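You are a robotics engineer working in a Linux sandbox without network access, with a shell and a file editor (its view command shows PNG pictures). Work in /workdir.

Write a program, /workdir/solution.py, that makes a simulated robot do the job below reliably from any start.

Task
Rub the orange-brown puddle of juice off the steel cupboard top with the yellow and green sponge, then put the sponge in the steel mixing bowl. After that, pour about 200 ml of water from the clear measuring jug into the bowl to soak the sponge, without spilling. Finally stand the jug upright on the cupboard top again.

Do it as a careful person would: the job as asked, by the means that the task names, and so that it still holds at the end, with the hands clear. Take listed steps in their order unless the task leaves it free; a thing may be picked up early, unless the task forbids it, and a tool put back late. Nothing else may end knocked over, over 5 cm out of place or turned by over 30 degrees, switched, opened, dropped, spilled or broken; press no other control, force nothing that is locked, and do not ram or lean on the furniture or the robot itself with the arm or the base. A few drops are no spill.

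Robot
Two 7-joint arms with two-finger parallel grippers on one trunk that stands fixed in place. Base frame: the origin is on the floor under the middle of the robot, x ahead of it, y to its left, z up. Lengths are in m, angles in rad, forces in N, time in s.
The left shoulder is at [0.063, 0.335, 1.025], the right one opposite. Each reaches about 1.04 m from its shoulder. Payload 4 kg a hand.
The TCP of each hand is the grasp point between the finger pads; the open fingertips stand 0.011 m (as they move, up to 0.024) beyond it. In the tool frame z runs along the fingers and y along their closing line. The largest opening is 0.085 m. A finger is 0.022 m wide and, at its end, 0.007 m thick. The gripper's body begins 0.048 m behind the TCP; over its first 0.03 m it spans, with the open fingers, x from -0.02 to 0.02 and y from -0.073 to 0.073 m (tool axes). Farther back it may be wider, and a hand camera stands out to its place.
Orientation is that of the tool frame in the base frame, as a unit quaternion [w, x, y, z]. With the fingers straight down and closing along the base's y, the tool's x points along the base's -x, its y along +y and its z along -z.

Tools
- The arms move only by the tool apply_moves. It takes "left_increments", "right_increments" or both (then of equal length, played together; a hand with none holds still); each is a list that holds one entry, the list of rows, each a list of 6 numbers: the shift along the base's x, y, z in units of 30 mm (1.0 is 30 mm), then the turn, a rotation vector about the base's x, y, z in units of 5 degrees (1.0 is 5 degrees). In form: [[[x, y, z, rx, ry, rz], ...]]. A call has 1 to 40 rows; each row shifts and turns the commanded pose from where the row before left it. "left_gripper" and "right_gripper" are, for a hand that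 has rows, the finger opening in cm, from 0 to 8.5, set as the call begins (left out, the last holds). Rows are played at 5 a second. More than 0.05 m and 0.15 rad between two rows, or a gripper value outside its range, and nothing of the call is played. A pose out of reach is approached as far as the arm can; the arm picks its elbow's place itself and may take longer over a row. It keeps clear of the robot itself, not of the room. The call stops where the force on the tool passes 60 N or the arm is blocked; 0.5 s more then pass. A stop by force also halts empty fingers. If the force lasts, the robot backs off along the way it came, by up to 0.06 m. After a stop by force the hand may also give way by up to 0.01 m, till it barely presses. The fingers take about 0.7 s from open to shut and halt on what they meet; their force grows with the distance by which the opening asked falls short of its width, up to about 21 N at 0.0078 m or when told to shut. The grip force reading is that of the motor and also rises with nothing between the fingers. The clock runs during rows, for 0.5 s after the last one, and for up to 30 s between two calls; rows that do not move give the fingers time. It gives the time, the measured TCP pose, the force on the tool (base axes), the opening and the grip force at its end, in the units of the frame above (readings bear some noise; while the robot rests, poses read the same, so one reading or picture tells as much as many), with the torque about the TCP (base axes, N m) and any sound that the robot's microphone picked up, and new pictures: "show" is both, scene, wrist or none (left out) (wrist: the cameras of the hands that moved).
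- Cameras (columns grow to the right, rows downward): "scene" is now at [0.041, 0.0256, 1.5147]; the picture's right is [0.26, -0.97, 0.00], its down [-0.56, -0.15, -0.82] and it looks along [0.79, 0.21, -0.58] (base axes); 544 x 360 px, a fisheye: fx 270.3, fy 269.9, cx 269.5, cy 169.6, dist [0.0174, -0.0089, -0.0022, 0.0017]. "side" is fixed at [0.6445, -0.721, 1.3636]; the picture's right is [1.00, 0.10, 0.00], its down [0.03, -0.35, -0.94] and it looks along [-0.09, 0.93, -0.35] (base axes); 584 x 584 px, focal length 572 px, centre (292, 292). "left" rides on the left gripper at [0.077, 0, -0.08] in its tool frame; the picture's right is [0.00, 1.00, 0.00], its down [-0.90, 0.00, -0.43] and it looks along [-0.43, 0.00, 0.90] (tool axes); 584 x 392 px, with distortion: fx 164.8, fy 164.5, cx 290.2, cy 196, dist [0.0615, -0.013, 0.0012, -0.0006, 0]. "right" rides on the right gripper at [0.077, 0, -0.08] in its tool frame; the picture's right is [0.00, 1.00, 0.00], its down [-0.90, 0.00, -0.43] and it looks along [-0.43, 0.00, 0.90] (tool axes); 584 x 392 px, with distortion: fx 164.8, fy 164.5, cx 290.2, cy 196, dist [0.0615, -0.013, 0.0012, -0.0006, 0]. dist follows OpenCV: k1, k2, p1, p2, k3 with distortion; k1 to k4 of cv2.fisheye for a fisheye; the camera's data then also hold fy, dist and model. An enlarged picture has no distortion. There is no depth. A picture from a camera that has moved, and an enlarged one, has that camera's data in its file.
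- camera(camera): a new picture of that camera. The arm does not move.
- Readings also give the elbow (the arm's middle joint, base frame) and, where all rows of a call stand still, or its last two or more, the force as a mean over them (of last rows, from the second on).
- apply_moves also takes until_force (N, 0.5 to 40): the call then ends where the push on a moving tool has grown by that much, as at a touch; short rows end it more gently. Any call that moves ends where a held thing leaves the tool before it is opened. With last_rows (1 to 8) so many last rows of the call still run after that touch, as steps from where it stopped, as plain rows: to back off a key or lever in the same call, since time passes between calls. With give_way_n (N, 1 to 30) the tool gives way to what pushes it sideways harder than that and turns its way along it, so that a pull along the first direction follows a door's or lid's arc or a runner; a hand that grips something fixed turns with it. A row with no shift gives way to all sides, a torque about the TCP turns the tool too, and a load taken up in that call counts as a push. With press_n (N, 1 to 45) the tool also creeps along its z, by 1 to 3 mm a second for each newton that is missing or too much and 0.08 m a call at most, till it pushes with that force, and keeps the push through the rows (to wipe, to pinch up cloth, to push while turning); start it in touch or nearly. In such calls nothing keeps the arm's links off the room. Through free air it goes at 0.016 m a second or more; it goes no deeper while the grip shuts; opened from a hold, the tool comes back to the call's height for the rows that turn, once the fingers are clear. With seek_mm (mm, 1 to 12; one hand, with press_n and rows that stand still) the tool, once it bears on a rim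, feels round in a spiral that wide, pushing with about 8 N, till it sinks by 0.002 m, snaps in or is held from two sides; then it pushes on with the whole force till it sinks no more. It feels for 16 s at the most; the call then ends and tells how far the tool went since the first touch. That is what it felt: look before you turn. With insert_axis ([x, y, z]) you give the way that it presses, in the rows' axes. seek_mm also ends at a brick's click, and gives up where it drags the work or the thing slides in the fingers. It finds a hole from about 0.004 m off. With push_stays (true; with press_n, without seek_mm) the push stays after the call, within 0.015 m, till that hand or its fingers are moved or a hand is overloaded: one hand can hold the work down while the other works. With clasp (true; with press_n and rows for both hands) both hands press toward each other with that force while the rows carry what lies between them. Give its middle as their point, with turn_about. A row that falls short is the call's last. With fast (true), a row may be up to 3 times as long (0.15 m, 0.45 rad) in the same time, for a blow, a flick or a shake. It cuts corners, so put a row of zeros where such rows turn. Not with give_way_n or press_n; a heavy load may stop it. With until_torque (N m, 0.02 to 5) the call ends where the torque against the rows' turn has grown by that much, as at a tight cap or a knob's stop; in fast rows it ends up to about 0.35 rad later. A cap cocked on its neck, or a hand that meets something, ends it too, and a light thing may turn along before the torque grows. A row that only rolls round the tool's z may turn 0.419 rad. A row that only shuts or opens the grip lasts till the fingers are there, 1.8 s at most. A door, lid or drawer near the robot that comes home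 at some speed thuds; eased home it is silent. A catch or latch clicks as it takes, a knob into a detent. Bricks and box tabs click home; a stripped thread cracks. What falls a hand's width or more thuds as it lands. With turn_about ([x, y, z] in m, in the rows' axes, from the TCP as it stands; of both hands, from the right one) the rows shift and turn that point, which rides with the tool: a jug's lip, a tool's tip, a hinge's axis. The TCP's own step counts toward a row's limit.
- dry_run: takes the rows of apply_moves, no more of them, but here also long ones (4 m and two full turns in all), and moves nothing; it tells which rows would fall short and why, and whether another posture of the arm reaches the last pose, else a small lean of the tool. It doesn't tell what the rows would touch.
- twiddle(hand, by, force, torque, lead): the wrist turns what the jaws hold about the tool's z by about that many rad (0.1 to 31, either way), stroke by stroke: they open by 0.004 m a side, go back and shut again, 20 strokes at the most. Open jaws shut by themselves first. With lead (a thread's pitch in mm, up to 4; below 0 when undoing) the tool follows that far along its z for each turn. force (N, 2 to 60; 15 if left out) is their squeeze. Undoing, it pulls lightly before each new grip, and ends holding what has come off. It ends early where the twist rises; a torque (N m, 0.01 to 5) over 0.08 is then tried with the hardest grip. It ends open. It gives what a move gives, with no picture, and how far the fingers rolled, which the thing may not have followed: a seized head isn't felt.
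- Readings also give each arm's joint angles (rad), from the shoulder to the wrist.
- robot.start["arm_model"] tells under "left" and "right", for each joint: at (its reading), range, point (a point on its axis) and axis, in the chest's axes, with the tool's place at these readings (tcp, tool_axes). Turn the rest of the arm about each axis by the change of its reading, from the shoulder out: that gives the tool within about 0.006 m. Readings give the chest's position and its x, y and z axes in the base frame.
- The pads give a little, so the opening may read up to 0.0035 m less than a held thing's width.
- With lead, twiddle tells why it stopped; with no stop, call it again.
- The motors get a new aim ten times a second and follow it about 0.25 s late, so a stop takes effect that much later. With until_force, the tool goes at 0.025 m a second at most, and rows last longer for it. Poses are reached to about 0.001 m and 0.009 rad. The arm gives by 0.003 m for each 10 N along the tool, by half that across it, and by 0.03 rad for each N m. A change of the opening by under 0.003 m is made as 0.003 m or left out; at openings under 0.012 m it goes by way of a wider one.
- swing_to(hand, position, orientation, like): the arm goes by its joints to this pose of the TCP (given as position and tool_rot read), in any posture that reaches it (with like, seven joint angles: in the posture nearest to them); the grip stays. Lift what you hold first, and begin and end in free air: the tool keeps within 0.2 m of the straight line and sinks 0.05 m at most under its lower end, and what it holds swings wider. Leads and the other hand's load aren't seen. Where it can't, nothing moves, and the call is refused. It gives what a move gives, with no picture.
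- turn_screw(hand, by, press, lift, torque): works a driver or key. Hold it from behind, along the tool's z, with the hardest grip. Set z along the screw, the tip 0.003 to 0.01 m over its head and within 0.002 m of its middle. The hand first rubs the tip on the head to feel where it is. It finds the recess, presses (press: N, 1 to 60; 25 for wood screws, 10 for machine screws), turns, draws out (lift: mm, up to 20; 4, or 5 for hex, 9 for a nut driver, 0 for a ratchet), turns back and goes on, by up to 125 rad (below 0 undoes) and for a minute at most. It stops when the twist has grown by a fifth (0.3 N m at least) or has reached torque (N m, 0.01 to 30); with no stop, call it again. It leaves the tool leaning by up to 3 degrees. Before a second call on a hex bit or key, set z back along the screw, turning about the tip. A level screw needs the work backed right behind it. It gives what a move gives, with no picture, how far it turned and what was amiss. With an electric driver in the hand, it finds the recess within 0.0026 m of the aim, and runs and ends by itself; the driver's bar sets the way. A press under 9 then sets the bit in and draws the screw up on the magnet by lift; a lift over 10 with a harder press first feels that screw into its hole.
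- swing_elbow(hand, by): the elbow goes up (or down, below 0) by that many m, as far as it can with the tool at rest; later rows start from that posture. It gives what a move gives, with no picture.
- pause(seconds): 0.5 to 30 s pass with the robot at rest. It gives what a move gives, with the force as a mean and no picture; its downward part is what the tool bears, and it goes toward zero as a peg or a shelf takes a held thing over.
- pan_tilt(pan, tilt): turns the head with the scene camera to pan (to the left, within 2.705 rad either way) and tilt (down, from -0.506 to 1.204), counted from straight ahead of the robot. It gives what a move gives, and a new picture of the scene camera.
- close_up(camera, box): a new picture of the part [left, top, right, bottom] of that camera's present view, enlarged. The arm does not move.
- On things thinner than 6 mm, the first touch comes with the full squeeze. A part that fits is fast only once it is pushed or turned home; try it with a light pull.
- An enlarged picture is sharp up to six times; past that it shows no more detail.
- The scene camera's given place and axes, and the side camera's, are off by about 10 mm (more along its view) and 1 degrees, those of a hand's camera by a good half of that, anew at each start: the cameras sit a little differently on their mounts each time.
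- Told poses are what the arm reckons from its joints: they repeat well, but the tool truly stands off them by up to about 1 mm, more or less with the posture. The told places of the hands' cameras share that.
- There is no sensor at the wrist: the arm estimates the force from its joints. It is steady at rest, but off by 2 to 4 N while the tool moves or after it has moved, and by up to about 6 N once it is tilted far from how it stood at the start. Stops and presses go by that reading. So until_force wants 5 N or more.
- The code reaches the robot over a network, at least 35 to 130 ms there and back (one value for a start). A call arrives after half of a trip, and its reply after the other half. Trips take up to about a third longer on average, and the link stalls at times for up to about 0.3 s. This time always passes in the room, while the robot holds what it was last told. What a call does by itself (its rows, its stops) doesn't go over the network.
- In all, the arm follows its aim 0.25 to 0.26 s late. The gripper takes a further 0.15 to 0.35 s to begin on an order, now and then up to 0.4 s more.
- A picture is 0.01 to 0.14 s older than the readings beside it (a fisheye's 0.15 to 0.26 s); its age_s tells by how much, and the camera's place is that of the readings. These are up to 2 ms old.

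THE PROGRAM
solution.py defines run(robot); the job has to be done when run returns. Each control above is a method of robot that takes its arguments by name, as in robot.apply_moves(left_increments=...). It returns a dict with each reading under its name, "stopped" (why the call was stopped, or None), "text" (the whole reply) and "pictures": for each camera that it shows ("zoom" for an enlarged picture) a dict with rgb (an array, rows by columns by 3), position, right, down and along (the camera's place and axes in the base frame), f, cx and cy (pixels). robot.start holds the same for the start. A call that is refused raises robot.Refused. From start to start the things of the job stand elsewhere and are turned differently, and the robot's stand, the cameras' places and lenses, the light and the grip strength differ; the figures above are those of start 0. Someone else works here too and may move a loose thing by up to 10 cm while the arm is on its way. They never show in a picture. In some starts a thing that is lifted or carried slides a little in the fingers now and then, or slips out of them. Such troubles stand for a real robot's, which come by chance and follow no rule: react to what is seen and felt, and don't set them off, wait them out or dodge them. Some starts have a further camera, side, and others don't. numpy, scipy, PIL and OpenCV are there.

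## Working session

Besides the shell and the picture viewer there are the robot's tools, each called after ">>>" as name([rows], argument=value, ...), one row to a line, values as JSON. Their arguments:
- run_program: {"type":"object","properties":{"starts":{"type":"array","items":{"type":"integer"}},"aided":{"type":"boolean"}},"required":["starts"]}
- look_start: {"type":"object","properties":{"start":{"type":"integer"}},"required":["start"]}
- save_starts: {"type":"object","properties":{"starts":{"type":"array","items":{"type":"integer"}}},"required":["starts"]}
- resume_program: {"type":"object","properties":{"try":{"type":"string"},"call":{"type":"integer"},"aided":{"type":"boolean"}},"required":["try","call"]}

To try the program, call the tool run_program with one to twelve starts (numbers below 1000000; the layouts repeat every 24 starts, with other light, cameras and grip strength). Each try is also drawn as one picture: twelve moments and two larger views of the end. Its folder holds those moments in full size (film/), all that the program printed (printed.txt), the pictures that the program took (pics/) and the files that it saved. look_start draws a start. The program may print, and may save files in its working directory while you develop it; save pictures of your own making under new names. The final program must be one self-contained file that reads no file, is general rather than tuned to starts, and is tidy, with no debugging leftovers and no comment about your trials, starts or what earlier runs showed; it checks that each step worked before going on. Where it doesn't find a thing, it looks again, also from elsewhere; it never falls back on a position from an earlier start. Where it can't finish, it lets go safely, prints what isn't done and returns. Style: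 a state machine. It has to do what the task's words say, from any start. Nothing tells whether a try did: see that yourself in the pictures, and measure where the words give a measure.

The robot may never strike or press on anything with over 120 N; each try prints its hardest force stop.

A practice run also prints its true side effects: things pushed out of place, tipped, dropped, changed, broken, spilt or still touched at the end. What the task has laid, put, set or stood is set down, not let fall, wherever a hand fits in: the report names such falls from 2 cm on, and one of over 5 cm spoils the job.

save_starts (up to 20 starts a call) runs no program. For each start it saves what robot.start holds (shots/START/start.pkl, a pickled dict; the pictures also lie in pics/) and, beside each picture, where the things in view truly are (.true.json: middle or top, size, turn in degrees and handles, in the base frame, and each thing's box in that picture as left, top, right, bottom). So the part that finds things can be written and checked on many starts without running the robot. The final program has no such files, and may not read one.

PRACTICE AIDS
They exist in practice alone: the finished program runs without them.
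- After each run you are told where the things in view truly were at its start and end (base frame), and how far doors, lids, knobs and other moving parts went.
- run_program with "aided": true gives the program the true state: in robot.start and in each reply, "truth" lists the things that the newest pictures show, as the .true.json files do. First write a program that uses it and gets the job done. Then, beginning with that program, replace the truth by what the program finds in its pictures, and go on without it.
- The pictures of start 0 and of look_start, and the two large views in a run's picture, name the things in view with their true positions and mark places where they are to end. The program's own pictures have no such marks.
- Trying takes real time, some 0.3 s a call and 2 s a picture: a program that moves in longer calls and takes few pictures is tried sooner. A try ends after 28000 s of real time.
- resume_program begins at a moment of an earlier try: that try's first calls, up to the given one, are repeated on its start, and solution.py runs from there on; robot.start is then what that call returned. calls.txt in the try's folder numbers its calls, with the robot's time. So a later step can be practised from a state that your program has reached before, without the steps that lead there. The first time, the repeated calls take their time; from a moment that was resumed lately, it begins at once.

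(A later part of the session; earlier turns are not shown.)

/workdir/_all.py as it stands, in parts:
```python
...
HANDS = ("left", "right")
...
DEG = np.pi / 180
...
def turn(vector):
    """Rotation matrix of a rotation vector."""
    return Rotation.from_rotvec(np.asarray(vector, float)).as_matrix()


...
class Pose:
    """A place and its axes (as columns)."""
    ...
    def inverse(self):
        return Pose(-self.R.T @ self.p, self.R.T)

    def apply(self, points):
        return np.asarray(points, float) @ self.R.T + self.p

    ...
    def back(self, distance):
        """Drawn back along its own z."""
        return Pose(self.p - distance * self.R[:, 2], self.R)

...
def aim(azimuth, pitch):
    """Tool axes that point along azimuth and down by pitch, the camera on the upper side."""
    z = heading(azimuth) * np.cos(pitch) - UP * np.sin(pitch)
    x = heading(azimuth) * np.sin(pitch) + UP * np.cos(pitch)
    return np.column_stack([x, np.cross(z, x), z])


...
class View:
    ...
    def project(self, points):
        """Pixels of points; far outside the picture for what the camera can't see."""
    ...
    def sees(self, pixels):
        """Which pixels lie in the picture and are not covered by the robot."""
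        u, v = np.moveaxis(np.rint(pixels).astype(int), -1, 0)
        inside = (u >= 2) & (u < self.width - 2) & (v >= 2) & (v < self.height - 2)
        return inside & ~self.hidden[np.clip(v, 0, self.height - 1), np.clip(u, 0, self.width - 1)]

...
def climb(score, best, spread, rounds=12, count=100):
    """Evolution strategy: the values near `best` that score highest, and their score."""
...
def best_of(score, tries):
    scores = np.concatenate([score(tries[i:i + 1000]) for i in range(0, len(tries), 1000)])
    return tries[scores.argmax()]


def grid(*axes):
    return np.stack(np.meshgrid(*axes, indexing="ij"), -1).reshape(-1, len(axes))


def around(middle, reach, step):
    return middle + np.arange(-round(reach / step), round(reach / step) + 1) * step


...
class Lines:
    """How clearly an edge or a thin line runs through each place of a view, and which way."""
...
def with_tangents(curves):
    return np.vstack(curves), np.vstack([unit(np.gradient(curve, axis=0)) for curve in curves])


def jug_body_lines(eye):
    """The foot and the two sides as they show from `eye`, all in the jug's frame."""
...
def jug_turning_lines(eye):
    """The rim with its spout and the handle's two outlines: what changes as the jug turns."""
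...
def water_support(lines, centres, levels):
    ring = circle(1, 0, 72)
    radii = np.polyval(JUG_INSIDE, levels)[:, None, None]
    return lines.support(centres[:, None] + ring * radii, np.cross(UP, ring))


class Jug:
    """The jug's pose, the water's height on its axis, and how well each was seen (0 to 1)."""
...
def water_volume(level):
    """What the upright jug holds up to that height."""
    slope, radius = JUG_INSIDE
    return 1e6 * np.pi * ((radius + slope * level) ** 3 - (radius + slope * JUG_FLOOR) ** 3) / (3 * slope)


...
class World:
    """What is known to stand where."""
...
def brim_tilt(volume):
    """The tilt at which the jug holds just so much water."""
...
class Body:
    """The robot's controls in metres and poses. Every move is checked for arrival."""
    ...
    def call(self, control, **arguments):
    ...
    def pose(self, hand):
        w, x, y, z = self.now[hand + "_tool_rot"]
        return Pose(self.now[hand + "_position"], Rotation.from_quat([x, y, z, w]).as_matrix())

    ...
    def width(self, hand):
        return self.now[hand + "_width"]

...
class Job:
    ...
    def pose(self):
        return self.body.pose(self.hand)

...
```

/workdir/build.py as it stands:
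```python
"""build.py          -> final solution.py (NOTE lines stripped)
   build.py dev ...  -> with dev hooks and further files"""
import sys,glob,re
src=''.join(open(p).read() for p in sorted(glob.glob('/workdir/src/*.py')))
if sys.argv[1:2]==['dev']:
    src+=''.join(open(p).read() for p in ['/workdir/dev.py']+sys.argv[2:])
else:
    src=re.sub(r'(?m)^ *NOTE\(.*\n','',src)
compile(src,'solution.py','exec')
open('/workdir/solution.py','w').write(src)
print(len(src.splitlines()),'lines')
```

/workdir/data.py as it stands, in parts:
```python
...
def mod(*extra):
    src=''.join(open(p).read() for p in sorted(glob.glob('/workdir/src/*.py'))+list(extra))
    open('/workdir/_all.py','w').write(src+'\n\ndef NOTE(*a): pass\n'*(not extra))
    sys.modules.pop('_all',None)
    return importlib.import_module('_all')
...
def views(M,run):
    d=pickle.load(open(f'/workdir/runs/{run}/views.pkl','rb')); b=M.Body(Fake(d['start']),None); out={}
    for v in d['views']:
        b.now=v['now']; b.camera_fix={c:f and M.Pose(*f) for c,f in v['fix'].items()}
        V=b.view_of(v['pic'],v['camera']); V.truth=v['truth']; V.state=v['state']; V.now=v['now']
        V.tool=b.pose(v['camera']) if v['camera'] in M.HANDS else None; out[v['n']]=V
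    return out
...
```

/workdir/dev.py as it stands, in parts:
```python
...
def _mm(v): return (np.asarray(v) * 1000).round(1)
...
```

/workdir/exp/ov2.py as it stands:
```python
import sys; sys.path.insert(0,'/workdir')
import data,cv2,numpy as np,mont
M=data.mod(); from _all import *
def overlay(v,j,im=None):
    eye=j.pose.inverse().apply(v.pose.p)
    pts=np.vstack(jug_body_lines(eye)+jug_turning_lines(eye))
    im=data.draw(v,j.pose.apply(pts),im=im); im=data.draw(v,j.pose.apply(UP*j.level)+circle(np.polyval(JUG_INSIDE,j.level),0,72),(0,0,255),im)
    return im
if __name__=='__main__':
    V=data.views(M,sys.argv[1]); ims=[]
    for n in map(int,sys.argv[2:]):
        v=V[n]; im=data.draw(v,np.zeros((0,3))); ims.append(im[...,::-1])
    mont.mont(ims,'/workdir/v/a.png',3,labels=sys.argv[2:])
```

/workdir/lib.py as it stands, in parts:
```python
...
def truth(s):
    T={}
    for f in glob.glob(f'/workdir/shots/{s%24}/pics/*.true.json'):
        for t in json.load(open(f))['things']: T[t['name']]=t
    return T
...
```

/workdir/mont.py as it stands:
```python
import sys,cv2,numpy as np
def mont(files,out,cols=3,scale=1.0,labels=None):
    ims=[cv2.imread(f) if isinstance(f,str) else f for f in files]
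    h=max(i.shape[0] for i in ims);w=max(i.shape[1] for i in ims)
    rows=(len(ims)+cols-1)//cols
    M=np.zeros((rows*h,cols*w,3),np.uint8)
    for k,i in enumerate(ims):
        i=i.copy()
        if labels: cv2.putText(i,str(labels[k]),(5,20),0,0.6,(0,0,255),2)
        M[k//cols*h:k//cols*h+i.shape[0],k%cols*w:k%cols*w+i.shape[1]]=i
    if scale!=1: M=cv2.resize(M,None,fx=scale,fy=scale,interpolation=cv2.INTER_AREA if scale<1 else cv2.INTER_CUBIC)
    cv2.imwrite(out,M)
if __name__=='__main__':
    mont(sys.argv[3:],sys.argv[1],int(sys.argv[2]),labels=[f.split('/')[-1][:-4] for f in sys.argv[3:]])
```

```bash
cd /workdir; python brief.py 027 | cut -c1-200; awk '/== fetch_jug/{f=1} f' runs/027_start41/log.txt | cut -c1-190 | head -80
```

```text
027_start36 S fs g g W c st S fj fr TURN S fj G G cj P sj G cj P sj G S fin
     gauge 493 500 366 292 | tilt 57.10>57.14 59.95>59.91 | left [] 1.0
027_start37 S fs g g W c st S fj fr TURN S fj G G cj P sj G cj P sj G S fin
     gauge 467 471 331 262 | tilt 58.45>58.48 61.15>61.16 | left [] 1.0
027_start38 S fs g g W c st lay S fs g g st S fj G G cj P sj G cj P sj G S fin
     gauge 538 546 437 333 | tilt 55.05>55.08 58.85>58.92 | left [] 1.0
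027_start39 S fs g g W c st lay S fs g g st S fj G G cj P sj G cj P sj G S fin
     gauge 513 512 393 300 | tilt 56.55>56.58 60.02>59.75 | left [] 1.0
027_start40 S fs g g W c st S fj fr TURN S fj G G cj P sj G G cj P sj G S fin
     gauge 521 525 401 399 335 | tilt 55.98>55.89 58.98>58.77 | left [] 1.0
027_start41 S fs g g W c st lay S fs g g st S fj G G cj P sj G cj P sj G REC S fj REC S fj G S fin
     gauge 594 597 471 379 | tilt 52.87>52.92 55.88>55.86 | left [] 1.0
     ! grip_jug: the jug is not before the hand x1
     ! fetch_jug: no clear way for the right arm x1
027_start42 S fs g g W c st S fj fr TURN TURN S fj G G cj P sj G cj P sj G S fin
     gauge 503 490 352 288 | tilt 57.55>57.55 60.22>59.81 | left [] 1.0
027_start43 S fs g g W c st lay S fs g g st S fj fr TURN S fj G G cj P sj G cj P sj G S fin
     gauge 567 572 439 375 | tilt 53.93>53.90 56.57>56.47 | left [] 1.0
027_start44 S fs g g W c st S fj G G cj P sj G cj P sj G S fin
     gauge 520 511 387 288 | tilt 56.61>56.74 59.96>60.38 | left [] 1.0
027_start45 S fs g g W c st S fj fr TURN S fj G G cj P sj G cj P sj G S fin
     gauge 439 440 294 231 | tilt 59.90>60.33 62.80>62.94 | left [] 1.0
027_start46 S fs g g W c st S fj G G cj P sj G cj P sj G S fin
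     gauge 522 522 401 307 | tilt 56.12>55.98 59.30>59.35 | left [] 1.0
027_start47 S fs g g W c st S fj G G cj P sj G cj P sj G S fin
     gauge 505 514 366 306 | tilt 56.49>56.44 58.62>58.48 | left [] 1.0
== fetch_jug  t=186 call=70
   #71 190.2 swing r n=None  p=[ 0.19  -0.622  1.234] w=0.0853 F=[-2. -1. -0.] q=[-1.14  0.04  0.02  1.21 -0.    1.88 -1.01] 
   #72 193.0 swing r n=None  p=[ 0.364 -0.429  1.235] w=0.0853 F=[-2. -1.  0.] q=[-0.45  0.06 -0.14  1.2   0.01  1.89 -1.24] 
   #73 196.5 swing r n=None  p=[ 0.568 -0.639  1.247] w=0.0853 F=[-0.  1. -0.] q=[-0.4   0.18 -0.08  1.35  0.56  0.94 -1.23] 
   #74 200.0 swing r n=None  p=[ 0.751 -0.556  1.282] w=0.0853 F=[ 0. -0.  1.] q=[-0.36  0.29 -0.04  1.52  0.99 -0.02 -1.09] 
   #75 203.5 swing r n=None  p=[ 0.688 -0.272  1.138] w=0.0853 F=[ 1. -1.  1.] q=[-0.34  0.41 -0.02  1.68  1.71 -0.96 -1.23] 
   #76 206.3 apply r n=7 {'right_gripper': 2.8} p=[ 0.688 -0.272  1.138] w=0.0275 F=[ 1. -1.  0.] q=[-0.34  0.41 -0.02  1.68  1.71 -0.96 -1.23] 
== grip_jug  t=206 call=76
   #77 picture camera right
   #78 picture close_up right
jug right [ 0.708 -0.118  0.899] yaw 131.7 tilt 0.2 fit 0.66 level 0.0768 (594 ml) wfit 0.72 | moved [-0.3  0.6 -0.8] [ 0.  -0.2 -1. ]
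gauge 594 ml wfit 0.72
   #79 208.8 apply r n=5  p=[ 0.718 -0.238  1.034] w=0.0275 F=[-1. -0.  0.] q=[-0.26  0.6  -0.05  1.76  1.45 -0.86 -0.9 ] 
== grip_jug  t=209 call=79
   #80 picture camera right
   #81 picture close_up right
jug right [ 0.708 -0.118  0.899] yaw 131.9 tilt 0.1 fit 0.61 level 0.0772 (597 ml) wfit 0.75 | moved [ 0.3 -0.1 -1.1] [-0.  -0.1  0.3]
gauge 597 ml wfit 0.75
   #82 210.5 apply r n=2  p=[ 0.719 -0.239  1.034] w=0.0275 F=[-1.  0. -0.] q=[-0.26  0.6  -0.05  1.76  1.44 -0.86 -0.88] 
   #83 214.1 apply r n=15 {'until_force': 12} p=[ 0.768 -0.195  1.007] w=0.0275 F=[-2. -0.  0.] q=[-0.17  0.72 -0.08  1.62  1.39 -0.77 -0.89] 
   #84 216.5 apply r n=7 {'right_gripper': 0.0} p=[ 0.768 -0.195  1.007] w=0.0100 F=[-2.  0. -0.] q=[-0.17  0.72 -0.08  1.63  1.38 -0.77 -0.88] 
   #85 220.7 apply r n=18  p=[ 0.767 -0.195  1.173] w=0.0100 F=[-1.  1. -9.] q=[-0.12  0.5   0.01  1.4   1.79 -0.82 -1.51] 
== carry_jug  t=221 call=85
   #86 226.5 apply r n=20  p=[0.681 0.13  1.163] w=0.0100 F=[ 0.  0. -9.] q=[ 1.26  0.62  0.75  1.39  0.63  0.23 -1.17] 
   #87 picture pan_tilt 
   #88 picture camera right
bowl scene+right [0.638 0.325 0.9  ] fit 0.69 seen 9.00
bowl scene+right [0.638 0.325 0.9  ] fit 0.69 seen 2809.00
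== pour  t=228 call=88
pour 596.991 596.991 135.0 0.0 52.876
   #89 232.2 apply r n=15  p=[0.677 0.151 1.231] w=0.0100 F=[ 0.  0. -8.] q=[ 1.26  0.71  0.63  1.02  0.8   0.74 -0.6 ] 
   #90 237.9 apply r n=22  p=[0.673 0.166 1.235] w=0.0097 F=[ 1. -0. -6.] q=[ 1.27  0.78  0.63  0.93  0.84  0.84 -0.48] 
   #91 242.9 apply r n=22  p=[0.672 0.168 1.236] w=0.0097 F=[ 0.  0. -6.] q=[ 1.28  0.78  0.63  0.93  0.84  0.84 -0.46] 
peak told 52.92
   #92 247.4 apply r n=19  p=[0.683 0.131 1.161] w=0.0100 F=[ 0.  0. -6.] q=[ 1.25  0.62  0.74  1.38  0.64  0.24 -1.17] 
== stand_jug  t=247 call=92
   #93 252.1 apply r n=20  p=[ 0.765 -0.195  1.173] w=0.0100 F=[-1.  1. -7.] q=[-0.76  1.08 -1.66  1.39  1.    0.55  0.05] 
   #94 254.5 apply r n=8  p=[ 0.768 -0.195  1.032] w=0.0100 F=[-0.  0. -6.] q=[-0.76  1.17 -1.4   1.57  1.14  0.23 -0.01] 
   #95 257.6 apply r n=11 {'until_force': 6} p=[ 0.767 -0.194  1.006] w=0.0100 F=[-2.  1. -3.] q=[-0.75  1.16 -1.3   1.61  1.14  0.11 -0.03] stopped in row 11 (right hand): the force on the 
   #96 259.9 apply r n=7 {'right_gripper': 2.8} p=[ 0.767 -0.194  1.007] w=0.0284 F=[-1. -1. -1.] q=[-0.75  1.15 -1.29  1.61  1.14  0.11 -0.03] 
   #97 261.9 apply r n=7  p=[ 0.719 -0.239  1.034] w=0.0284 F=[ 0.  1. -1.] q=[-0.93  1.16 -1.44  1.73  1.11  0.2   0.04] 
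== grip_jug  t=262 call=97
   #98 picture camera right
   #99 picture close_up right
jug right [ 0.705 -0.118  0.899] yaw 133.1 tilt 0.1 fit 0.60 level 0.0627 (471 ml) wfit 0.72 | moved [-3.7  0.6 -0.7] [-0.1 -0.1  1.1]
gauge 471 ml wfit 0.72
   #100 263.7 apply r n=2  p=[ 0.718 -0.239  1.035] w=0.0284 F=[ 0.  1. -0.] q=[-0.94  1.19 -1.48  1.71  1.1   0.26  0.08] 
   #101 267.2 apply r n=15 {'until_force': 12} p=[ 0.766 -0.192  1.008] w=0.0284 F=[-2. -2.  1.] q=[-0.76  1.2  -1.36  1.59  1.15  0.18  0.01] 
   #102 269.8 apply r n=7 {'right_gripper': 0.0} p=[ 0.766 -0.192  1.007] w=0.0100 F=[-1.  1. -0.] q=[-0.75  1.2  -1.35  1.59  1.15  0.18  0.01] 
   #103 274.0 apply r n=18  p=[ 0.764 -0.192  1.173] w=0.0097 F=[-0.  1. -9.] q=[-0.75  1.08 -1.66  1.38  0.96  0.56  0.11] 
== carry_jug  t=274 call=103
   #104 279.0 apply r n=22  p=[0.772 0.18  1.16 ] w=0.0097 F=[-1.  0. -7.] q=[ 0.16  0.95 -1.06  0.98  1.19  0.42 -0.48] 
   #105 picture pan_tilt 
   #106 picture camera right
bowl scene+right [0.633 0.323 0.9  ] fit 0.80 seen 9.00
bowl scene+right [0.633 0.323 0.9  ] fit 0.80 seen 2809.00
== pour  t=280 call=106
pour 596.991 470.669 195.0 0.418 55.884
   #107 284.5 apply r n=17  p=[0.747 0.198 1.236] w=0.0097 F=[ 0.  1. -5.] q=[ 0.42  0.78 -0.75  1.    1.63  0.56 -0.38] 
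   #108 288.1 apply r n=15  p=[0.739 0.207 1.235] w=0.0097 F=[ 0.  1. -7.] q=[ 0.47  0.76 -0.69  1.03  1.74  0.58 -0.43] 
   #109 293.1 apply r n=22  p=[0.737 0.209 1.236] w=0.0097 F=[ 0.  1. -7.] q=[ 0.48  0.76 -0.68  1.04  1.76  0.59 -0.44] 
peak told 55.86
   #110 297.7 apply r n=20  p=[0.768 0.176 1.161] w=0.0097 F=[-0.  0. -5.] q=[ 0.15  0.94 -1.05  1.    1.18  0.4  -0.48] 
== stand_jug  t=298 call=110
   #111 302.7 apply r n=22  p=[ 0.765 -0.192  1.174] w=0.0097 F=[-0.  2. -7.] q=[-0.75  1.08 -1.66  1.37  0.96  0.56  0.1 ] 
   #112 305.1 apply r n=8  p=[ 0.765 -0.194  1.032] w=0.0100 F=[ 0.  1. -6.] q=[-0.77  1.18 -1.41  1.57  1.06  0.24  0.09] 
   #113 307.2 apply r n=11 {'until_force': 6} p=[ 0.765 -0.193  1.019] w=0.0100 F=[-2.  1. -4.] q=[-0.76  1.18 -1.36  1.59  1.07  0.18  0.06] stopped in row 7 (right hand): the force on the 
   #114 308.5 apply r n=6 {'until_force': 6} p=[ 0.765 -0.194  1.018] w=0.0100 F=[-1.  1. -3.] q=[-0.76  1.18 -1.36  1.59  1.07  0.18  0.06] stopped in row 3 (right hand): the force on the t
   #115 310.9 apply r n=7 {'right_gripper': 2.8} p=[ 0.764 -0.193  1.018] w=0.0284 F=[-0.  1. -1.] q=[-0.76  1.17 -1.35  1.6   1.07  0.17  0.06] 
   #116 312.8 apply r n=7  p=[ 0.718 -0.238  1.034] w=0.0284 F=[ 0.  2. -3.] q=[-0.93  1.16 -1.45  1.72  1.04  0.22  0.11] 
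== grip_jug  t=313 call=116
   #117 picture camera right
   #118 picture close_up right
jug right [ 0.695 -0.136  0.901] yaw 130.3 tilt 0.5 fit 0.28 level 0.0411 (289 ml) wfit 0.72 | moved [ -9.9 -18.6   0.9] [ 0.   0.5 -2.8]
   #119 picture close_up right
jug right [ 0.652 -0.051  0.901] yaw -128.8 tilt 0.6 fit 0.23 level 0.1074 (869 ml) wfit 0.32
   #120 picture close_up right
jug right [ 0.695 -0.136  0.901] yaw 119.4 tilt 0.6 fit 0.33 level 0.0387 (270 ml) wfit 0.68
   #121 picture close_up right
jug right [0.654 0.05  0.897] yaw 124.2 tilt 0.7 fit 0.28 level 0.0324 (218 ml) wfit 0.27
```

View /workdir/runs/027_start41/film.png

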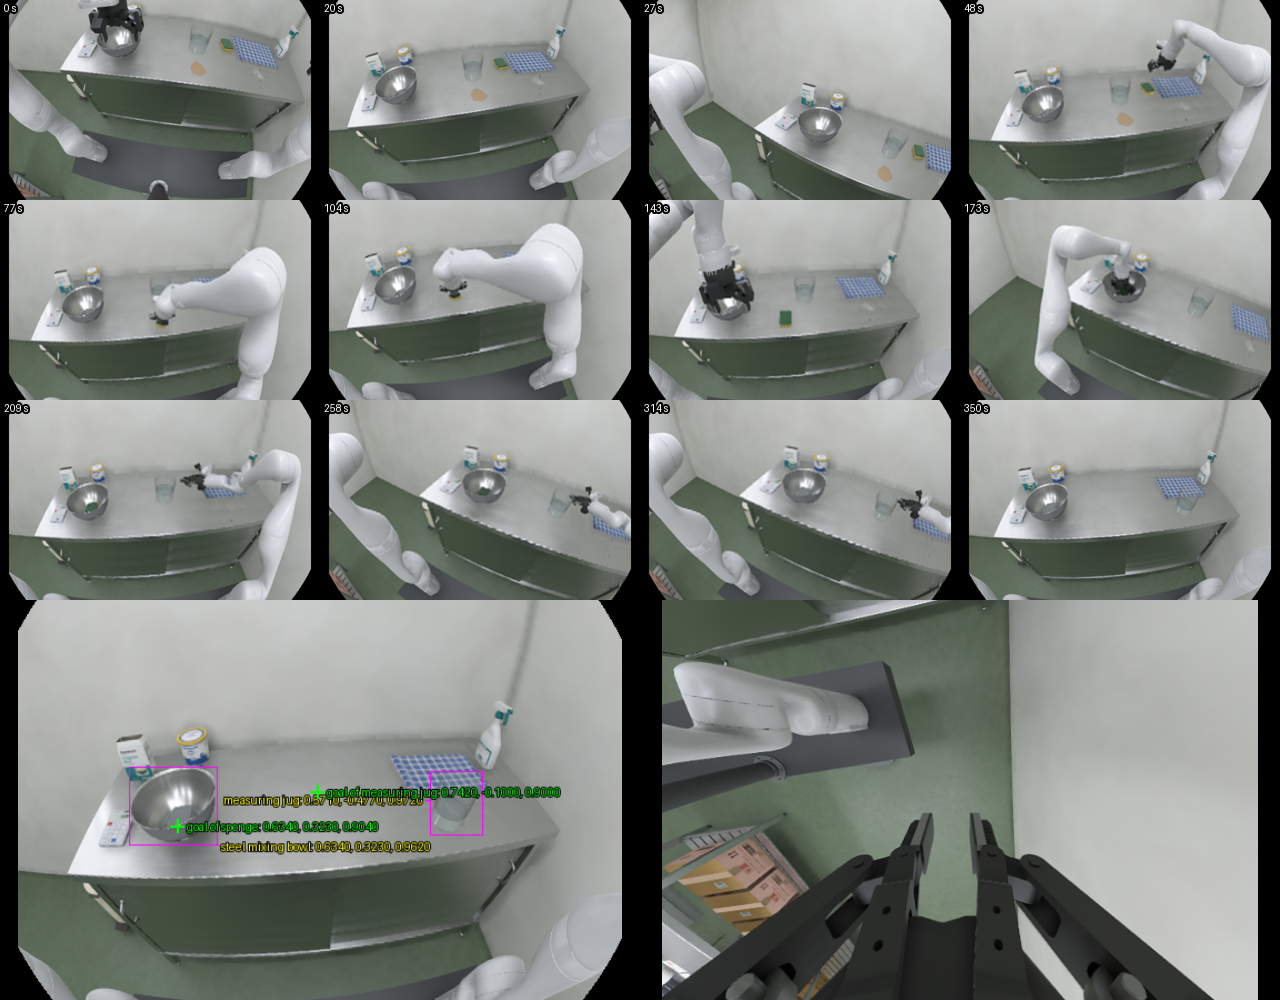

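```bash
cd /workdir; awk '/#121 picture/{f=1} f' runs/027_start41/log.txt | cut -c1-190 | head -50; python exp/ov2.py 027_start41 88 98 106 117 118 99
```

```text
   #121 picture close_up right
jug right [0.654 0.05  0.897] yaw 124.2 tilt 0.7 fit 0.28 level 0.0324 (218 ml) wfit 0.27
== recover  t=313 call=121
   #122 317.8 apply r n=6  p=[ 0.671 -0.283  1.061] w=0.0281 F=[-0.  0. -2.] q=[-1.11  1.2  -1.61  1.8   0.98  0.35  0.19] 
   #123 319.5 apply r n=3  p=[ 0.611 -0.286  1.139] w=0.0292 F=[-1.  1. -6.] q=[-1.25  1.09 -1.81  1.86  0.88  0.46  0.14] 
== go_on  t=323 call=124
== survey  t=323 call=124
   #125 326.5 swing r n=None  p=[ 0.373 -0.699  1.051] w=0.0275 F=[ 1.  1. -1.] q=[-1.64  0.42 -0.73  1.53 -0.15  1.11  1.17] 
   #126 329.7 swing r n=None  p=[-0.072 -0.621  1.235] w=0.0275 F=[ 1. -1. -1.] q=[-2.    0.05  0.    1.2   0.    1.89  1.16] 
   #127 picture pan_tilt 
top [ 0.455 -0.089  0.9  ] -0.5
   #128 picture close_up scene
jug scene [ 0.568 -0.466  0.899] yaw 106.2 tilt 0.5 fit 0.53 level 0.0518 (378 ml) wfit 0.80
bowl scene [0.635 0.323 0.9  ] fit 0.68 seen 25440.00
== fetch_jug  t=331 call=128
== recover  t=331 call=128
== go_on  t=331 call=128
== survey  t=331 call=128
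   #129 picture pan_tilt 
top [ 0.454 -0.088  0.9  ] -0.4
   #130 picture close_up scene
jug scene [ 0.568 -0.466  0.899] yaw 106.4 tilt 0.4 fit 0.54 level 0.0519 (379 ml) wfit 0.80
bowl scene [0.634 0.325 0.9  ] fit 0.68 seen 25440.00
== fetch_jug  t=334 call=130
   #131 340.2 swing r n=None  p=[ 0.49  -0.592  1.154] w=0.0275 F=[ 1. -0. -0.] q=[-1.1   0.23  0.01  1.75 -1.13  1.24  1.83] 
== grip_jug  t=340 call=131
   #132 picture camera right
   #133 picture close_up right
jug right [ 0.568 -0.464  0.899] yaw 106.1 tilt 0.2 fit 0.65 level 0.0518 (379 ml) wfit 0.78 | moved [-0.3  2.2 -0.6] [-0.2 -0.1 -0.3]
gauge 379 ml wfit 0.78
== go_on  t=340 call=133
== survey  t=340 call=133
   #134 344.9 swing r n=None  p=[ 0.206 -0.615  1.235] w=0.0275 F=[ 1.  0. -1.] q=[-1.02  0.05  0.09  1.2  -0.01  1.89  1.84] 
   #135 347.9 swing r n=None  p=[-0.072 -0.622  1.235] w=0.0275 F=[ 0. -0. -0.] q=[-1.91  0.05  0.1   1.2  -0.    1.89  1.84] 
   #136 picture pan_tilt 
top [ 0.454 -0.088  0.9  ] -0.3
   #137 picture close_up scene
jug scene [ 0.568 -0.466  0.899] yaw 106.3 tilt 0.4 fit 0.54 level 0.0519 (379 ml) wfit 0.81
== finish  t=349 call=137
```

View /workdir/v/a.png

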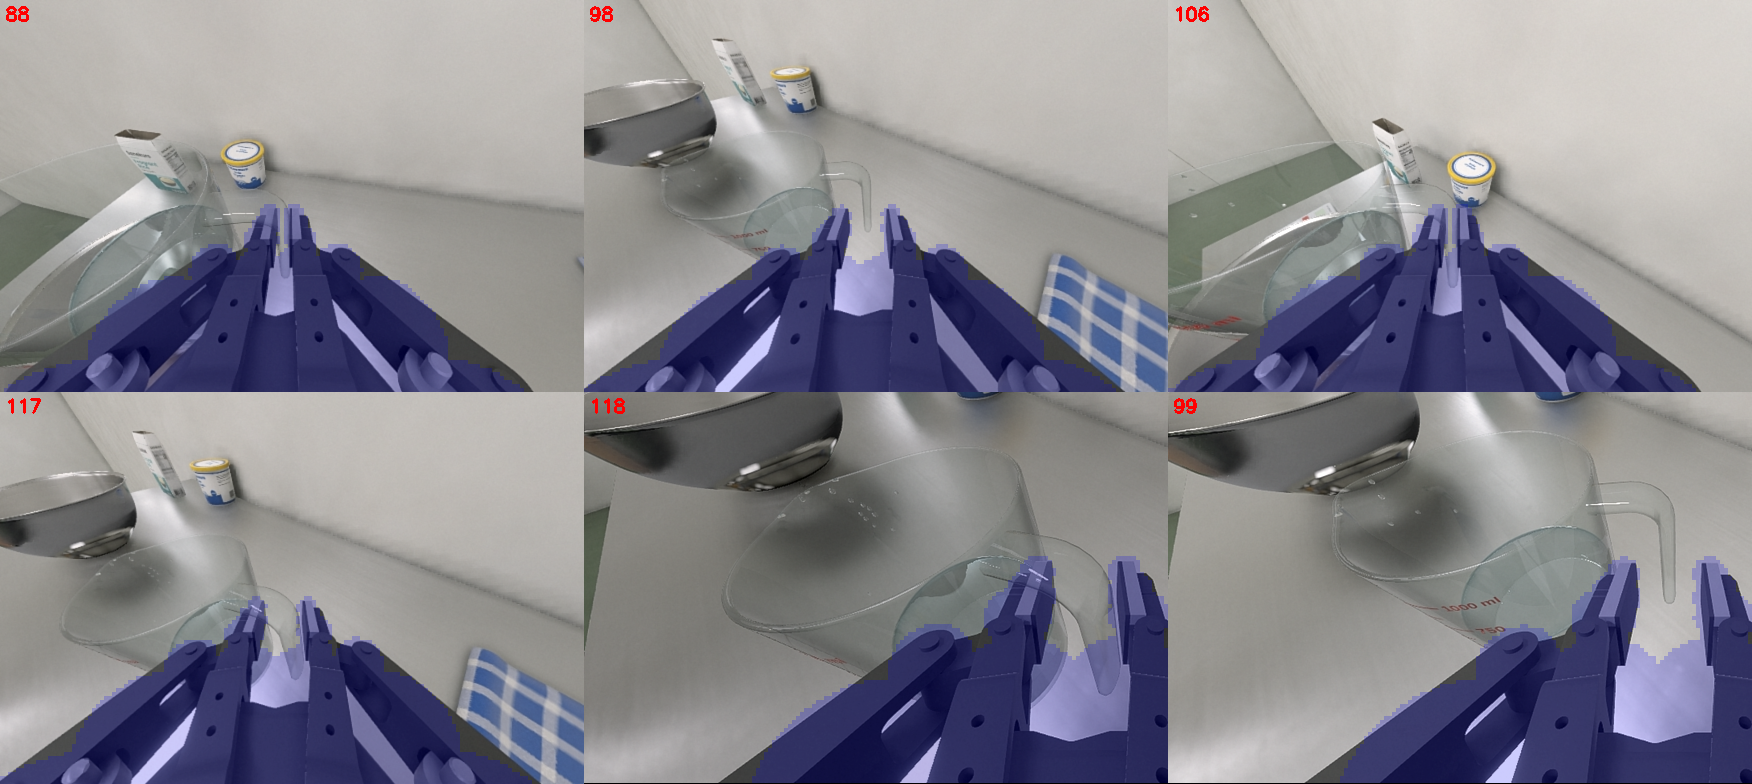

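```bash
cd /workdir; for d in runs/02[456]_start*; do echo -n "${d#runs/} "; grep "^inhand jug" $d/log.txt | uniq | awk 'NR%1==0' | sed 's/inhand jug//; s/array//' | tr -d '\n' | tr -s ' ' | cut -c1-250; echo; done | head -40; python - <<'E'
import pickle
d=pickle.load(open('/workdir/runs/026_start24/views.pkl','rb'))
print([v['truth']['measuring jug'] for v in d['views'] if v['state']=='carry_jug'][1])
E
```

```text
024_start0  [-41.1 -75.3 21.6] (([-22.9, 3.3, 20.2]), 5) [-35. -78.8 19.6] (([-23. , 1.4, 19.6]), 1)

024_start10  [-31.1 -78.9 25.6] (([-20.9, 1.3, 19.6]), 6) [-31.3 -79.2 25. ] (([-19.9, 1.2, 23.4]), 1)

024_start11  [-35.4 -79.7 17.2] (([-23.9, 0.8, 17.6]), 1) [-34.1 -80.2 21.6] (([-22.5, 0.3, 21.7]), 1)

024_start12  [-34.2 -79.8 20.4] (([-23.3, 0.3, 19. ]), 1) [-34.2 -79.6 20.5] (([-23.8, 0.8, 18.5]), 1) [-33.2 -79.7 20.1] (([-23.8, 0.8, 18.5]), 1)

024_start13  [-30. -80.5 30.1] (([-18.2, -0.8, 27. ]), 1) [-29.2 -80.5 29.6] (([-18.2, -0.8, 27. ]), 1) [-29.1 -80.3 29.6] (([-17.7, -0.6, 27.7]), 1)

024_start14  [-32.7 -79.4 33.3] (([-19.7, 0.2, 31. ]), 2) [-32.7 -80.1 22.1] (([-21.6, -0.5, 21.1]), 1) [-32.5 -81. 22.6] (([-21.6, -0.5, 21.1]), 1)

024_start15  [-32.8 79.6 23.8] (([-21.4, -0.2, 23.3]), 1) [-32.8 79.6 23.8] (([-20.6, -0.2, 22.8]), 1) [-31.9 79.4 23.2] (([-20.2, -0.2, 21.5]), 0)

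024_start16  [-32.1 78.8 36. ] (([-19.8, -0.9, 33.8]), 2) [-32.1 79.3 33.6] (([-19.6, -0.3, 31.5]), 1)

024_start17  [-33.9 -78.9 17.4] (([-22.4, 0.3, 16.5]), 1) [-33.3 -79.4 21.4] (([-22.5, 0.1, 19. ]), 1)

024_start18  [-32.9 80.2 26.6] (([-22.7, -0.5, 22.8]), 8) [-32.1 79.9 24.9] (([-20.3, 0.2, 25. ]), 3)

024_start6  [-37.3 -77.4 20.2] (([-22.2, 2.1, 18.8]), 3) [-34.9 -77.8 29.2] (([-18. , 1.8, 27.4]), 3) [-30.2 -78.8 28.6] (([-17.6, 0.8, 26.1]), 1)

024_start8  [-33.2 78.6 23.7] (([-20.4, -0.4, 23.7]), 1) [-33.2 78.6 23.7] (([-20.1, -1.2, 24.1]), 1) [-32.7 79.7 27.1] (([-21.8, -0.3, 26.3]), 4)

025_start1  [-32.5 78.6 34.2] (([-19.9, -0.9, 32.6]), 2) [-33.2 79.5 34.9] (([-19.8, 0. , 32.8]), 2) [-29.6 79.7 29.4] (([-18.4, -0.6, 27.1]), 1)

025_start19 
025_start2  [-29.9 -79.7 32.2] (([-17.1, 0.5, 27.9]), 2) [-29.6 -80.1 29.5] (([-18.5, 0.1, 27. ]), 1)

025_start20  [-44.1 74.4 24. ] (([-21.5, -4. , 21.5]), 8) [-38.1 77.1 28.1] (([-22.4, -1.8, 24.3]), 6)

025_start21  [-30.2 -80.1 27.8] (([-18.7, -0.1, 26.8]), 0) [-30.3 -80.2 28.6] (([-17.4, 0.1, 27.9]), 0) [-29.4 -80.2 28.1] (([-17.4, 0.1, 27.9]), 0)

025_start22  [-32.6 79.3 24.3] (([-20.2, -0.3, 24.2]), 1) [-32.2 79.1 24. ] (([-20. , -0.4, 24.1]), 1)

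025_start23  [-29.9 80.2 29.5] (([-17.5, 0.5, 27.6]), 1) [-30. 80.2 28.4] (([-17.6, 0.6, 26.2]), 1)

025_start3  [-31.2 80.4 27. ] (([-19.2, 0. , 25. ]), 0) [-30.7 80.2 26. ] (([-19.5, 0.6, 24.3]), 1)

025_start4  [-30.7 79.4 26.1] (([-18.7, -0.1, 24.4]), 0) [-30.7 79.4 26.1] (([-18.7, -0.1, 24.4]), 1) [-30.5 80.7 27.6] (([-20.3, 0.1, 26.3]), 0)
{'name': 'measuring jug', 'centre': [0.645, 0.14, 1.124], 'size': [0.173, 0.12, 0.145], 'yaw': -42.0, 'tilt': 1, 'foot_top_z': [1.05, 1.199], 'handles': [[0.704, 0.086, 1.134]]}
```

>>> run_program(starts=[41], aided=true)

```text
start 41: the program ran to its end; ended at 322 s after 125 calls; force stops 0; side effects: none; picture: runs/028_start41/film.png
truly, at the start (base frame, m): sponge middle [0.781, -0.314, 0.916]; bowl top [0.634, 0.323, 0.904], turned -151.0 degrees; measuring jug middle [0.718, -0.129, 0.972], turned -48.0 degrees; steel mixing bowl middle [0.634, 0.323, 0.962], turned -151.0 degrees
truly, at the end (base frame, m): sponge middle [0.633, 0.326, 0.92]; bowl top [0.634, 0.323, 0.904], turned -151.0 degrees; measuring jug middle [0.712, -0.129, 0.972], turned -42.0 degrees; steel mixing bowl middle [0.634, 0.323, 0.962], turned -151.0 degrees; steel cupboard top top [0.742, -0.1, 0.9], turned -90.0 degrees
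truly, parts that move: left steel cupboard sliding door slides from 0 (shut) to 640 (open) mm: 0 at the start, 0 to 0 on the way, 0 at the end; spray bottle trigger turns from 0 (shut) to 20 (open) degrees: -0 at the start, -0 to -0 on the way, -0 at the end
Poured about 212 ml.
```

```bash
cd /workdir; cat > exp/peek.py <<'E'

def run(robot):
    b = Body(robot, World())
    for h in HANDS:
        if b.width(h) < 0.03:
            r = b.call('camera', camera=h); tool = b.pose(h).inverse()
            for t in r.get('truth', []):
                if t['name'] in ('sponge', 'measuring jug'):
                    print(h, t['name'], _mm(tool.apply(t['centre'])), 'handles' in t and _mm(tool.apply(t['handles'][0])), t.get('tilt'), t.get('foot_top_z'), b.width(h))
E
python build.py dev exp/peek.py; sed -n 100,106p runs/027_start41/calls.txt | cut -c1-200
```

```text
1850 lines
100 263.7 s apply_moves
101 267.2 s apply_moves
102 269.8 s apply_moves
103 274.0 s apply_moves
104 279.0 s apply_moves
105 280.1 s pan_tilt
106 280.2 s camera
```

>>> resume_program(try="027_start41", call=103, aided=true)

```text
start 41: the program ran to its end; ended at 274 s after 1 calls; force stops 0; side effects: jug is still touched; picture: runs/029_start41/film.png
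truly, at the start (base frame, m): sponge middle [0.781, -0.314, 0.916]; bowl top [0.634, 0.323, 0.904], turned -151.0 degrees; measuring jug middle [0.718, -0.129, 0.972], turned -48.0 degrees; steel mixing bowl middle [0.634, 0.323, 0.962], turned -151.0 degrees
truly, at the end (base frame, m): sponge middle [0.637, 0.326, 0.92]; bowl top [0.634, 0.323, 0.904], turned -151.0 degrees; measuring jug middle [0.714, -0.129, 1.139], turned -48.0 degrees; steel mixing bowl middle [0.634, 0.323, 0.962], turned -151.0 degrees; steel cupboard top top [0.742, -0.1, 0.9], turned -90.0 degrees
truly, parts that move: left steel cupboard sliding door slides from 0 (shut) to 640 (open) mm: 0 at the start, 0 to 0 on the way, 0 at the end; spray bottle trigger turns from 0 (shut) to 20 (open) degrees: -0 at the start, -0 to -0 on the way, -0 at the end
right sponge [-153.4 -456.5  342.6] False None None 0.0097
right measuring jug [-31.8 -80.   19.5] [-22.3   0.4  13.9] 5 [1.06, 1.218] 0.0097
```

>>> resume_program(try="027_start41", call=106, aided=true)

```text
start 41: the program ran to its end; ended at 280 s after 1 calls; force stops 0; side effects: jug is still touched; picture: runs/030_start41/film.png
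truly, at the start (base frame, m): sponge middle [0.781, -0.314, 0.916]; bowl top [0.634, 0.323, 0.904], turned -151.0 degrees; measuring jug middle [0.718, -0.129, 0.972], turned -48.0 degrees; steel mixing bowl middle [0.634, 0.323, 0.962], turned -151.0 degrees
truly, at the end (base frame, m): measuring jug middle [0.721, 0.242, 1.125], turned -48.0 degrees; steel mixing bowl middle [0.634, 0.323, 0.962], turned -151.0 degrees; steel cupboard top top [0.742, -0.1, 0.9], turned -90.0 degrees; lid middle [0.989, 0.35, 1.006], turned -90.0 degrees; soda crystals tub middle [0.989, 0.35, 0.954], turned -90.0 degrees; fragrant rice box middle [0.908, 0.56, 0.985], turned -90.0 degrees
right measuring jug [-32.6 -79.6  20.9] [-22.   -0.2  14.5] 9 [1.044, 1.207] 0.0097
```

>>> resume_program(try="027_start41", call=112, aided=true)

```text
start 41: the program ran to its end; ended at 305 s after 1 calls; force stops 0; side effects: jug is still touched; picture: runs/031_start41/film.png
truly, at the start (base frame, m): sponge middle [0.781, -0.314, 0.916]; bowl top [0.634, 0.323, 0.904], turned -151.0 degrees; measuring jug middle [0.718, -0.129, 0.972], turned -48.0 degrees; steel mixing bowl middle [0.634, 0.323, 0.962], turned -151.0 degrees
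truly, at the end (base frame, m): measuring jug middle [0.714, -0.13, 0.997], turned -50.0 degrees; steel mixing bowl middle [0.634, 0.323, 0.962], turned -151.0 degrees; tea towel middle [0.798, -0.55, 0.903], its own corners [[0.684, -0.717, 0.901], [0.689, -0.715, 0.903], [0.688, -0.708, 0.904], [0.688, -0.704, 0.906]], 27% lying open
right measuring jug [-32.6 -78.7  21.2] [-23.6   0.3  14.5] 10 [0.914, 1.08] 0.0097
```

```bash
cd /workdir/exp; cat > h1.py <<'E'
import sys,time,glob,pickle,re; sys.path.insert(0,'/workdir')
import data,cv2,numpy as np
M=data.mod()
from _all import *
np.set_printoptions(precision=1,suppress=True,linewidth=200)
def nominal(side,pitch): return Pose([-0.096, 0, 0.105], turn([0, -0.0365, 0]) @ aim(side * np.pi / 2, pitch)).back(0.008)
if __name__=='__main__':
    C=[]
    for d in sorted(glob.glob('/workdir/runs/02[45678]_start*')):
        run=d.split('/')[-1]; V=data.views(M,run); vol={}; n=0
        for l in open(d+'/log.txt'):
            m=re.match(r' +#(\d+) ',l)
            if m: n=int(m[1])
            if l.startswith('gauge'): vol[n]=float(l.split()[1])
        for n,v in V.items():
            if v.state=='carry_jug' and v.camera in HANDS:
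                hold=min([nominal(s,p*DEG) for s in(-1,1) for p in (22,30,37)],key=lambda h:(v.tool*h.inverse()).tilt)
                v.pixels=None; v.now=None
                C.append((run,n,v,hold,vol[max(k for k in vol if k<n)]))
    pickle.dump(C,open('/tmp/holdcases.pkl','wb')); print(len(C))
E
python h1.py; cat > h2.py <<'E'
from h1 import *
from multiprocessing import Pool
import mont
C=pickle.load(open('/tmp/holdcases.pkl','rb'))
def fit_hold(view, tool, hold, level):
    jug = tool * hold.inverse()
    def placed(tries):
        R = turn(tries[:, 2:3] * tool.R[:, 1] + tries[:, 3:4] * jug.R[:, 1]) @ jug.R
        return tool.p + tries[:, :2] @ tool.R[:, ::2].T - R @ hold.p, R
    def support(blur):
        lines = Lines(view, blur)
        def score(tries):
            p, R = placed(tries)
            solid = lines.support(points @ R.transpose(0, 2, 1) + p[:, None], tangents @ R.transpose(0, 2, 1))
            water = water_support(lines, p + R[:, :, 2] * level, np.full(len(p), level))
            return np.hstack([solid, water]).mean(1)
        return score
    eye = jug.inverse().apply(view.pose.p)
    points, tangents = with_tangents(jug_body_lines(eye) + jug_turning_lines(eye))
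    slides = around(0, 0.012, 0.003)
    rough = best_of(support(3.0), grid(slides, slides, around(0, 30, 3) * DEG, np.arange(0, 10, 3) * DEG))
    best, fit = climb(support(1.2), rough, [0.002, 0.002, 2 * DEG, 2 * DEG])
    P=Pose(*(x[0] for x in placed(best[None])))
    return best, fit, P, view.sees(view.project(P.apply(points))).mean()
def f(c):
    run,n,v,hold,vol=c; level=brentq(lambda l:water_volume(l)-vol,0,.2)
    b,fit,P,seen=fit_hold(v,v.tool,hold,level); t=v.truth.get('measuring jug')
    s=f'{run} {n} slide {b[:2]*1000} roll {b[2]/DEG:.1f} sag {b[3]/DEG:.1f} fit {fit:.2f} seen {seen:.2f} tilt {P.tilt/DEG:.1f}'
    e=0
    if t: 
        s+=f" true {t['tilt']} errh {(P.apply([-0.0945, 0, 0.08]) - t['handles'][0])*1000}"; e=abs(P.tilt/DEG-t['tilt'])
    return s,e,fit,P,level,b
if __name__=='__main__':
    with Pool(8) as P: R=P.map(f,C)
    E=np.array([r[1] for r in R if 'true' in r[0]]); print(np.percentile(E,[50,80,90,95,100]))
    idx=sorted(range(len(R)),key=lambda i:-R[i][1])[:8]+[i for i,c in enumerate(C) if c[0]=='027_start41']
    for i in idx: print(R[i][0])
    print('fits',np.percentile([r[2]*100 for r in R],[0,5,25,50,100]))
    import ov2
    mont.mont([ov2.overlay(C[i][2],Jug(R[i][3],R[i][4]))[...,::-1] for i in idx[:4]+idx[-2:]],'/workdir/v/a.png',3,labels=[C[i][0] for i in idx[:4]+idx[-2:]])
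E
time python h2.py
```

```text
100
[ 1.1  2.   3.1  3.9 18. ]
026_start34 102 slide [-18.1  -8.3] roll 18.9 sag -0.6 fit 0.16 seen 0.42 tilt 19.0 true 1 errh [-13.2  -2.2  -6.1]
024_start8 105 slide [-1.4  5. ] roll -10.7 sag 1.1 fit 0.24 seen 0.44 tilt 10.7 true 1 errh [-4.4 -4.1 -4. ]
026_start24 67 slide [ 0.1 13.4] roll -8.9 sag -2.8 fit 0.24 seen 0.47 tilt 9.5 true 1 errh [-2.2  2.9 -6.2]
025_start21 84 slide [0.5 6.2] roll -4.3 sag -0.2 fit 0.23 seen 0.48 tilt 4.2 true 0 errh [-2.4 -2.7 -2.5]
025_start23 68 slide [-2.3  8. ] roll -4.8 sag -0.8 fit 0.25 seen 0.54 tilt 4.9 true 1 errh [-4.9 -0.7 -6.6]
024_start14 86 slide [-4.3 11.9] roll -5.5 sag -0.5 fit 0.21 seen 0.50 tilt 5.4 true 2 errh [-4.8 -1.2 -6.6]
026_start32 123 slide [-9.6  8.3] roll -3.7 sag -2.0 fit 0.27 seen 0.52 tilt 4.3 true 1 errh [ -2.1  -4.2 -11.5]
026_start26 85 slide [-3.8 13.5] roll -3.5 sag -2.1 fit 0.30 seen 0.53 tilt 4.2 true 1 errh [ -2.4   1.  -10.6]
027_start41 88 slide [-2.  -1.8] roll 0.3 sag 0.9 fit 0.26 seen 0.42 tilt 1.0
027_start41 106 slide [1.8 5.8] roll -7.7 sag 0.4 fit 0.28 seen 0.44 tilt 7.9
fits [15.7 18.6 22.4 24.1 31.2]
real	0m35.660s
user	0m56.137s
sys	0m11.573s
```

View /workdir/v/a.png

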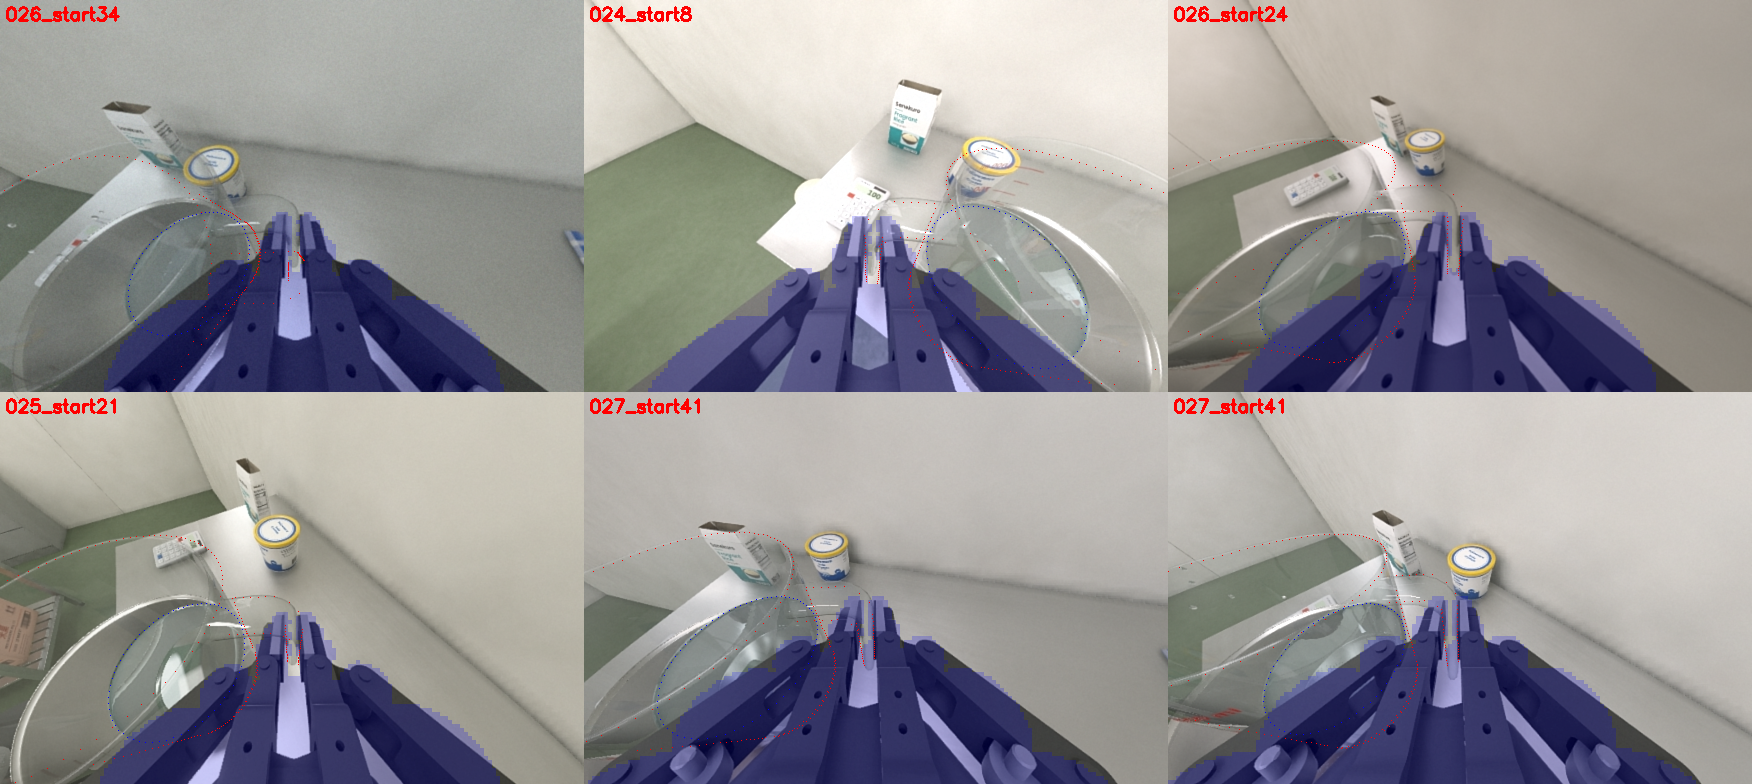

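```bash
cd /workdir/exp; cat > q1.py <<'E'
import sys,glob,re; sys.path.insert(0,'/workdir')
import data,numpy as np
M=data.mod(); from _all import *
R=[]
for d in sorted(glob.glob('/workdir/runs/02[45678]_start*')):
    L=open(d+'/log.txt').read().splitlines()
    P=[list(map(float,l.split()[1:])) for l in L if l.startswith('pour ')]; K=[float(l.split()[2]) for l in L if l.startswith('peak')]; G=[float(l.split()[1]) for l in L if l.startswith('gauge')]
    if len(P)!=2: continue
    full,v1,v2=P[0][0],P[1][1],G[-1]
    R.append((full,v1,v2,K[0],K[1],P[1][4],K[0]-brim_tilt(v1)/DEG,K[1]-brim_tilt(v2)/DEG))
R=np.array(R); np.set_printoptions(precision=2,suppress=True,linewidth=200)
print(len(R),'late1',R[:,6].mean(),R[:,6].std(),'late2',R[:,7].mean(),R[:,7].std(),'diff',(R[:,7]-R[:,6]).mean(),(R[:,7]-R[:,6]).std(),'track',(R[:,4]-R[:,5]).mean(),(R[:,4]-R[:,5]).std())
print('corr',np.corrcoef(R[:,6],R[:,7])[0,1])
A=np.c_[np.ones(len(R)),R[:,6],R[:,0]-520]; c=np.linalg.lstsq(A,R[:,7],rcond=None)[0]; print('late2 ~',c*[1,1,100],(A@c-R[:,7]).std())
A=np.c_[np.ones(len(R)),R[:,0]-520]; c=np.linalg.lstsq(A,R[:,6],rcond=None)[0]; print('late1 ~',c*[1,100],(A@c-R[:,6]).std())
print((brim_tilt(300)-brim_tilt(400))/DEG)
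print(np.sort(R[:,0]-R[:,2]).round())
E
python q1.py; grep -h "text:" ../runs/02[4-8]*/log.txt | cut -c1-120 | sort | uniq -c | sort -rn | head
```

```text
48 late1 0.13217320476373354 0.5912464905771629 late2 -0.3223449062528516 0.5898748355390746 diff -0.4545181110165852 0.3643618708065078 track 0.010291666666667107 0.18576182761057833
corr 0.809672628029168
late2 ~ [-0.46  0.66  0.3 ] 0.31620696238417445
late1 ~ [0.03 0.55] 0.502850818771554
4.579771816949139
[190. 192. 193. 194. 194. 194. 195. 195. 195. 197. 198. 199. 200. 201. 201. 202. 202. 202. 202. 202. 203. 204. 204. 204. 206. 206. 206. 207. 207. 208. 208. 208. 208. 209. 209. 210. 210. 212. 212.
 213. 213. 214. 215. 216. 217. 218. 219. 223.]
```

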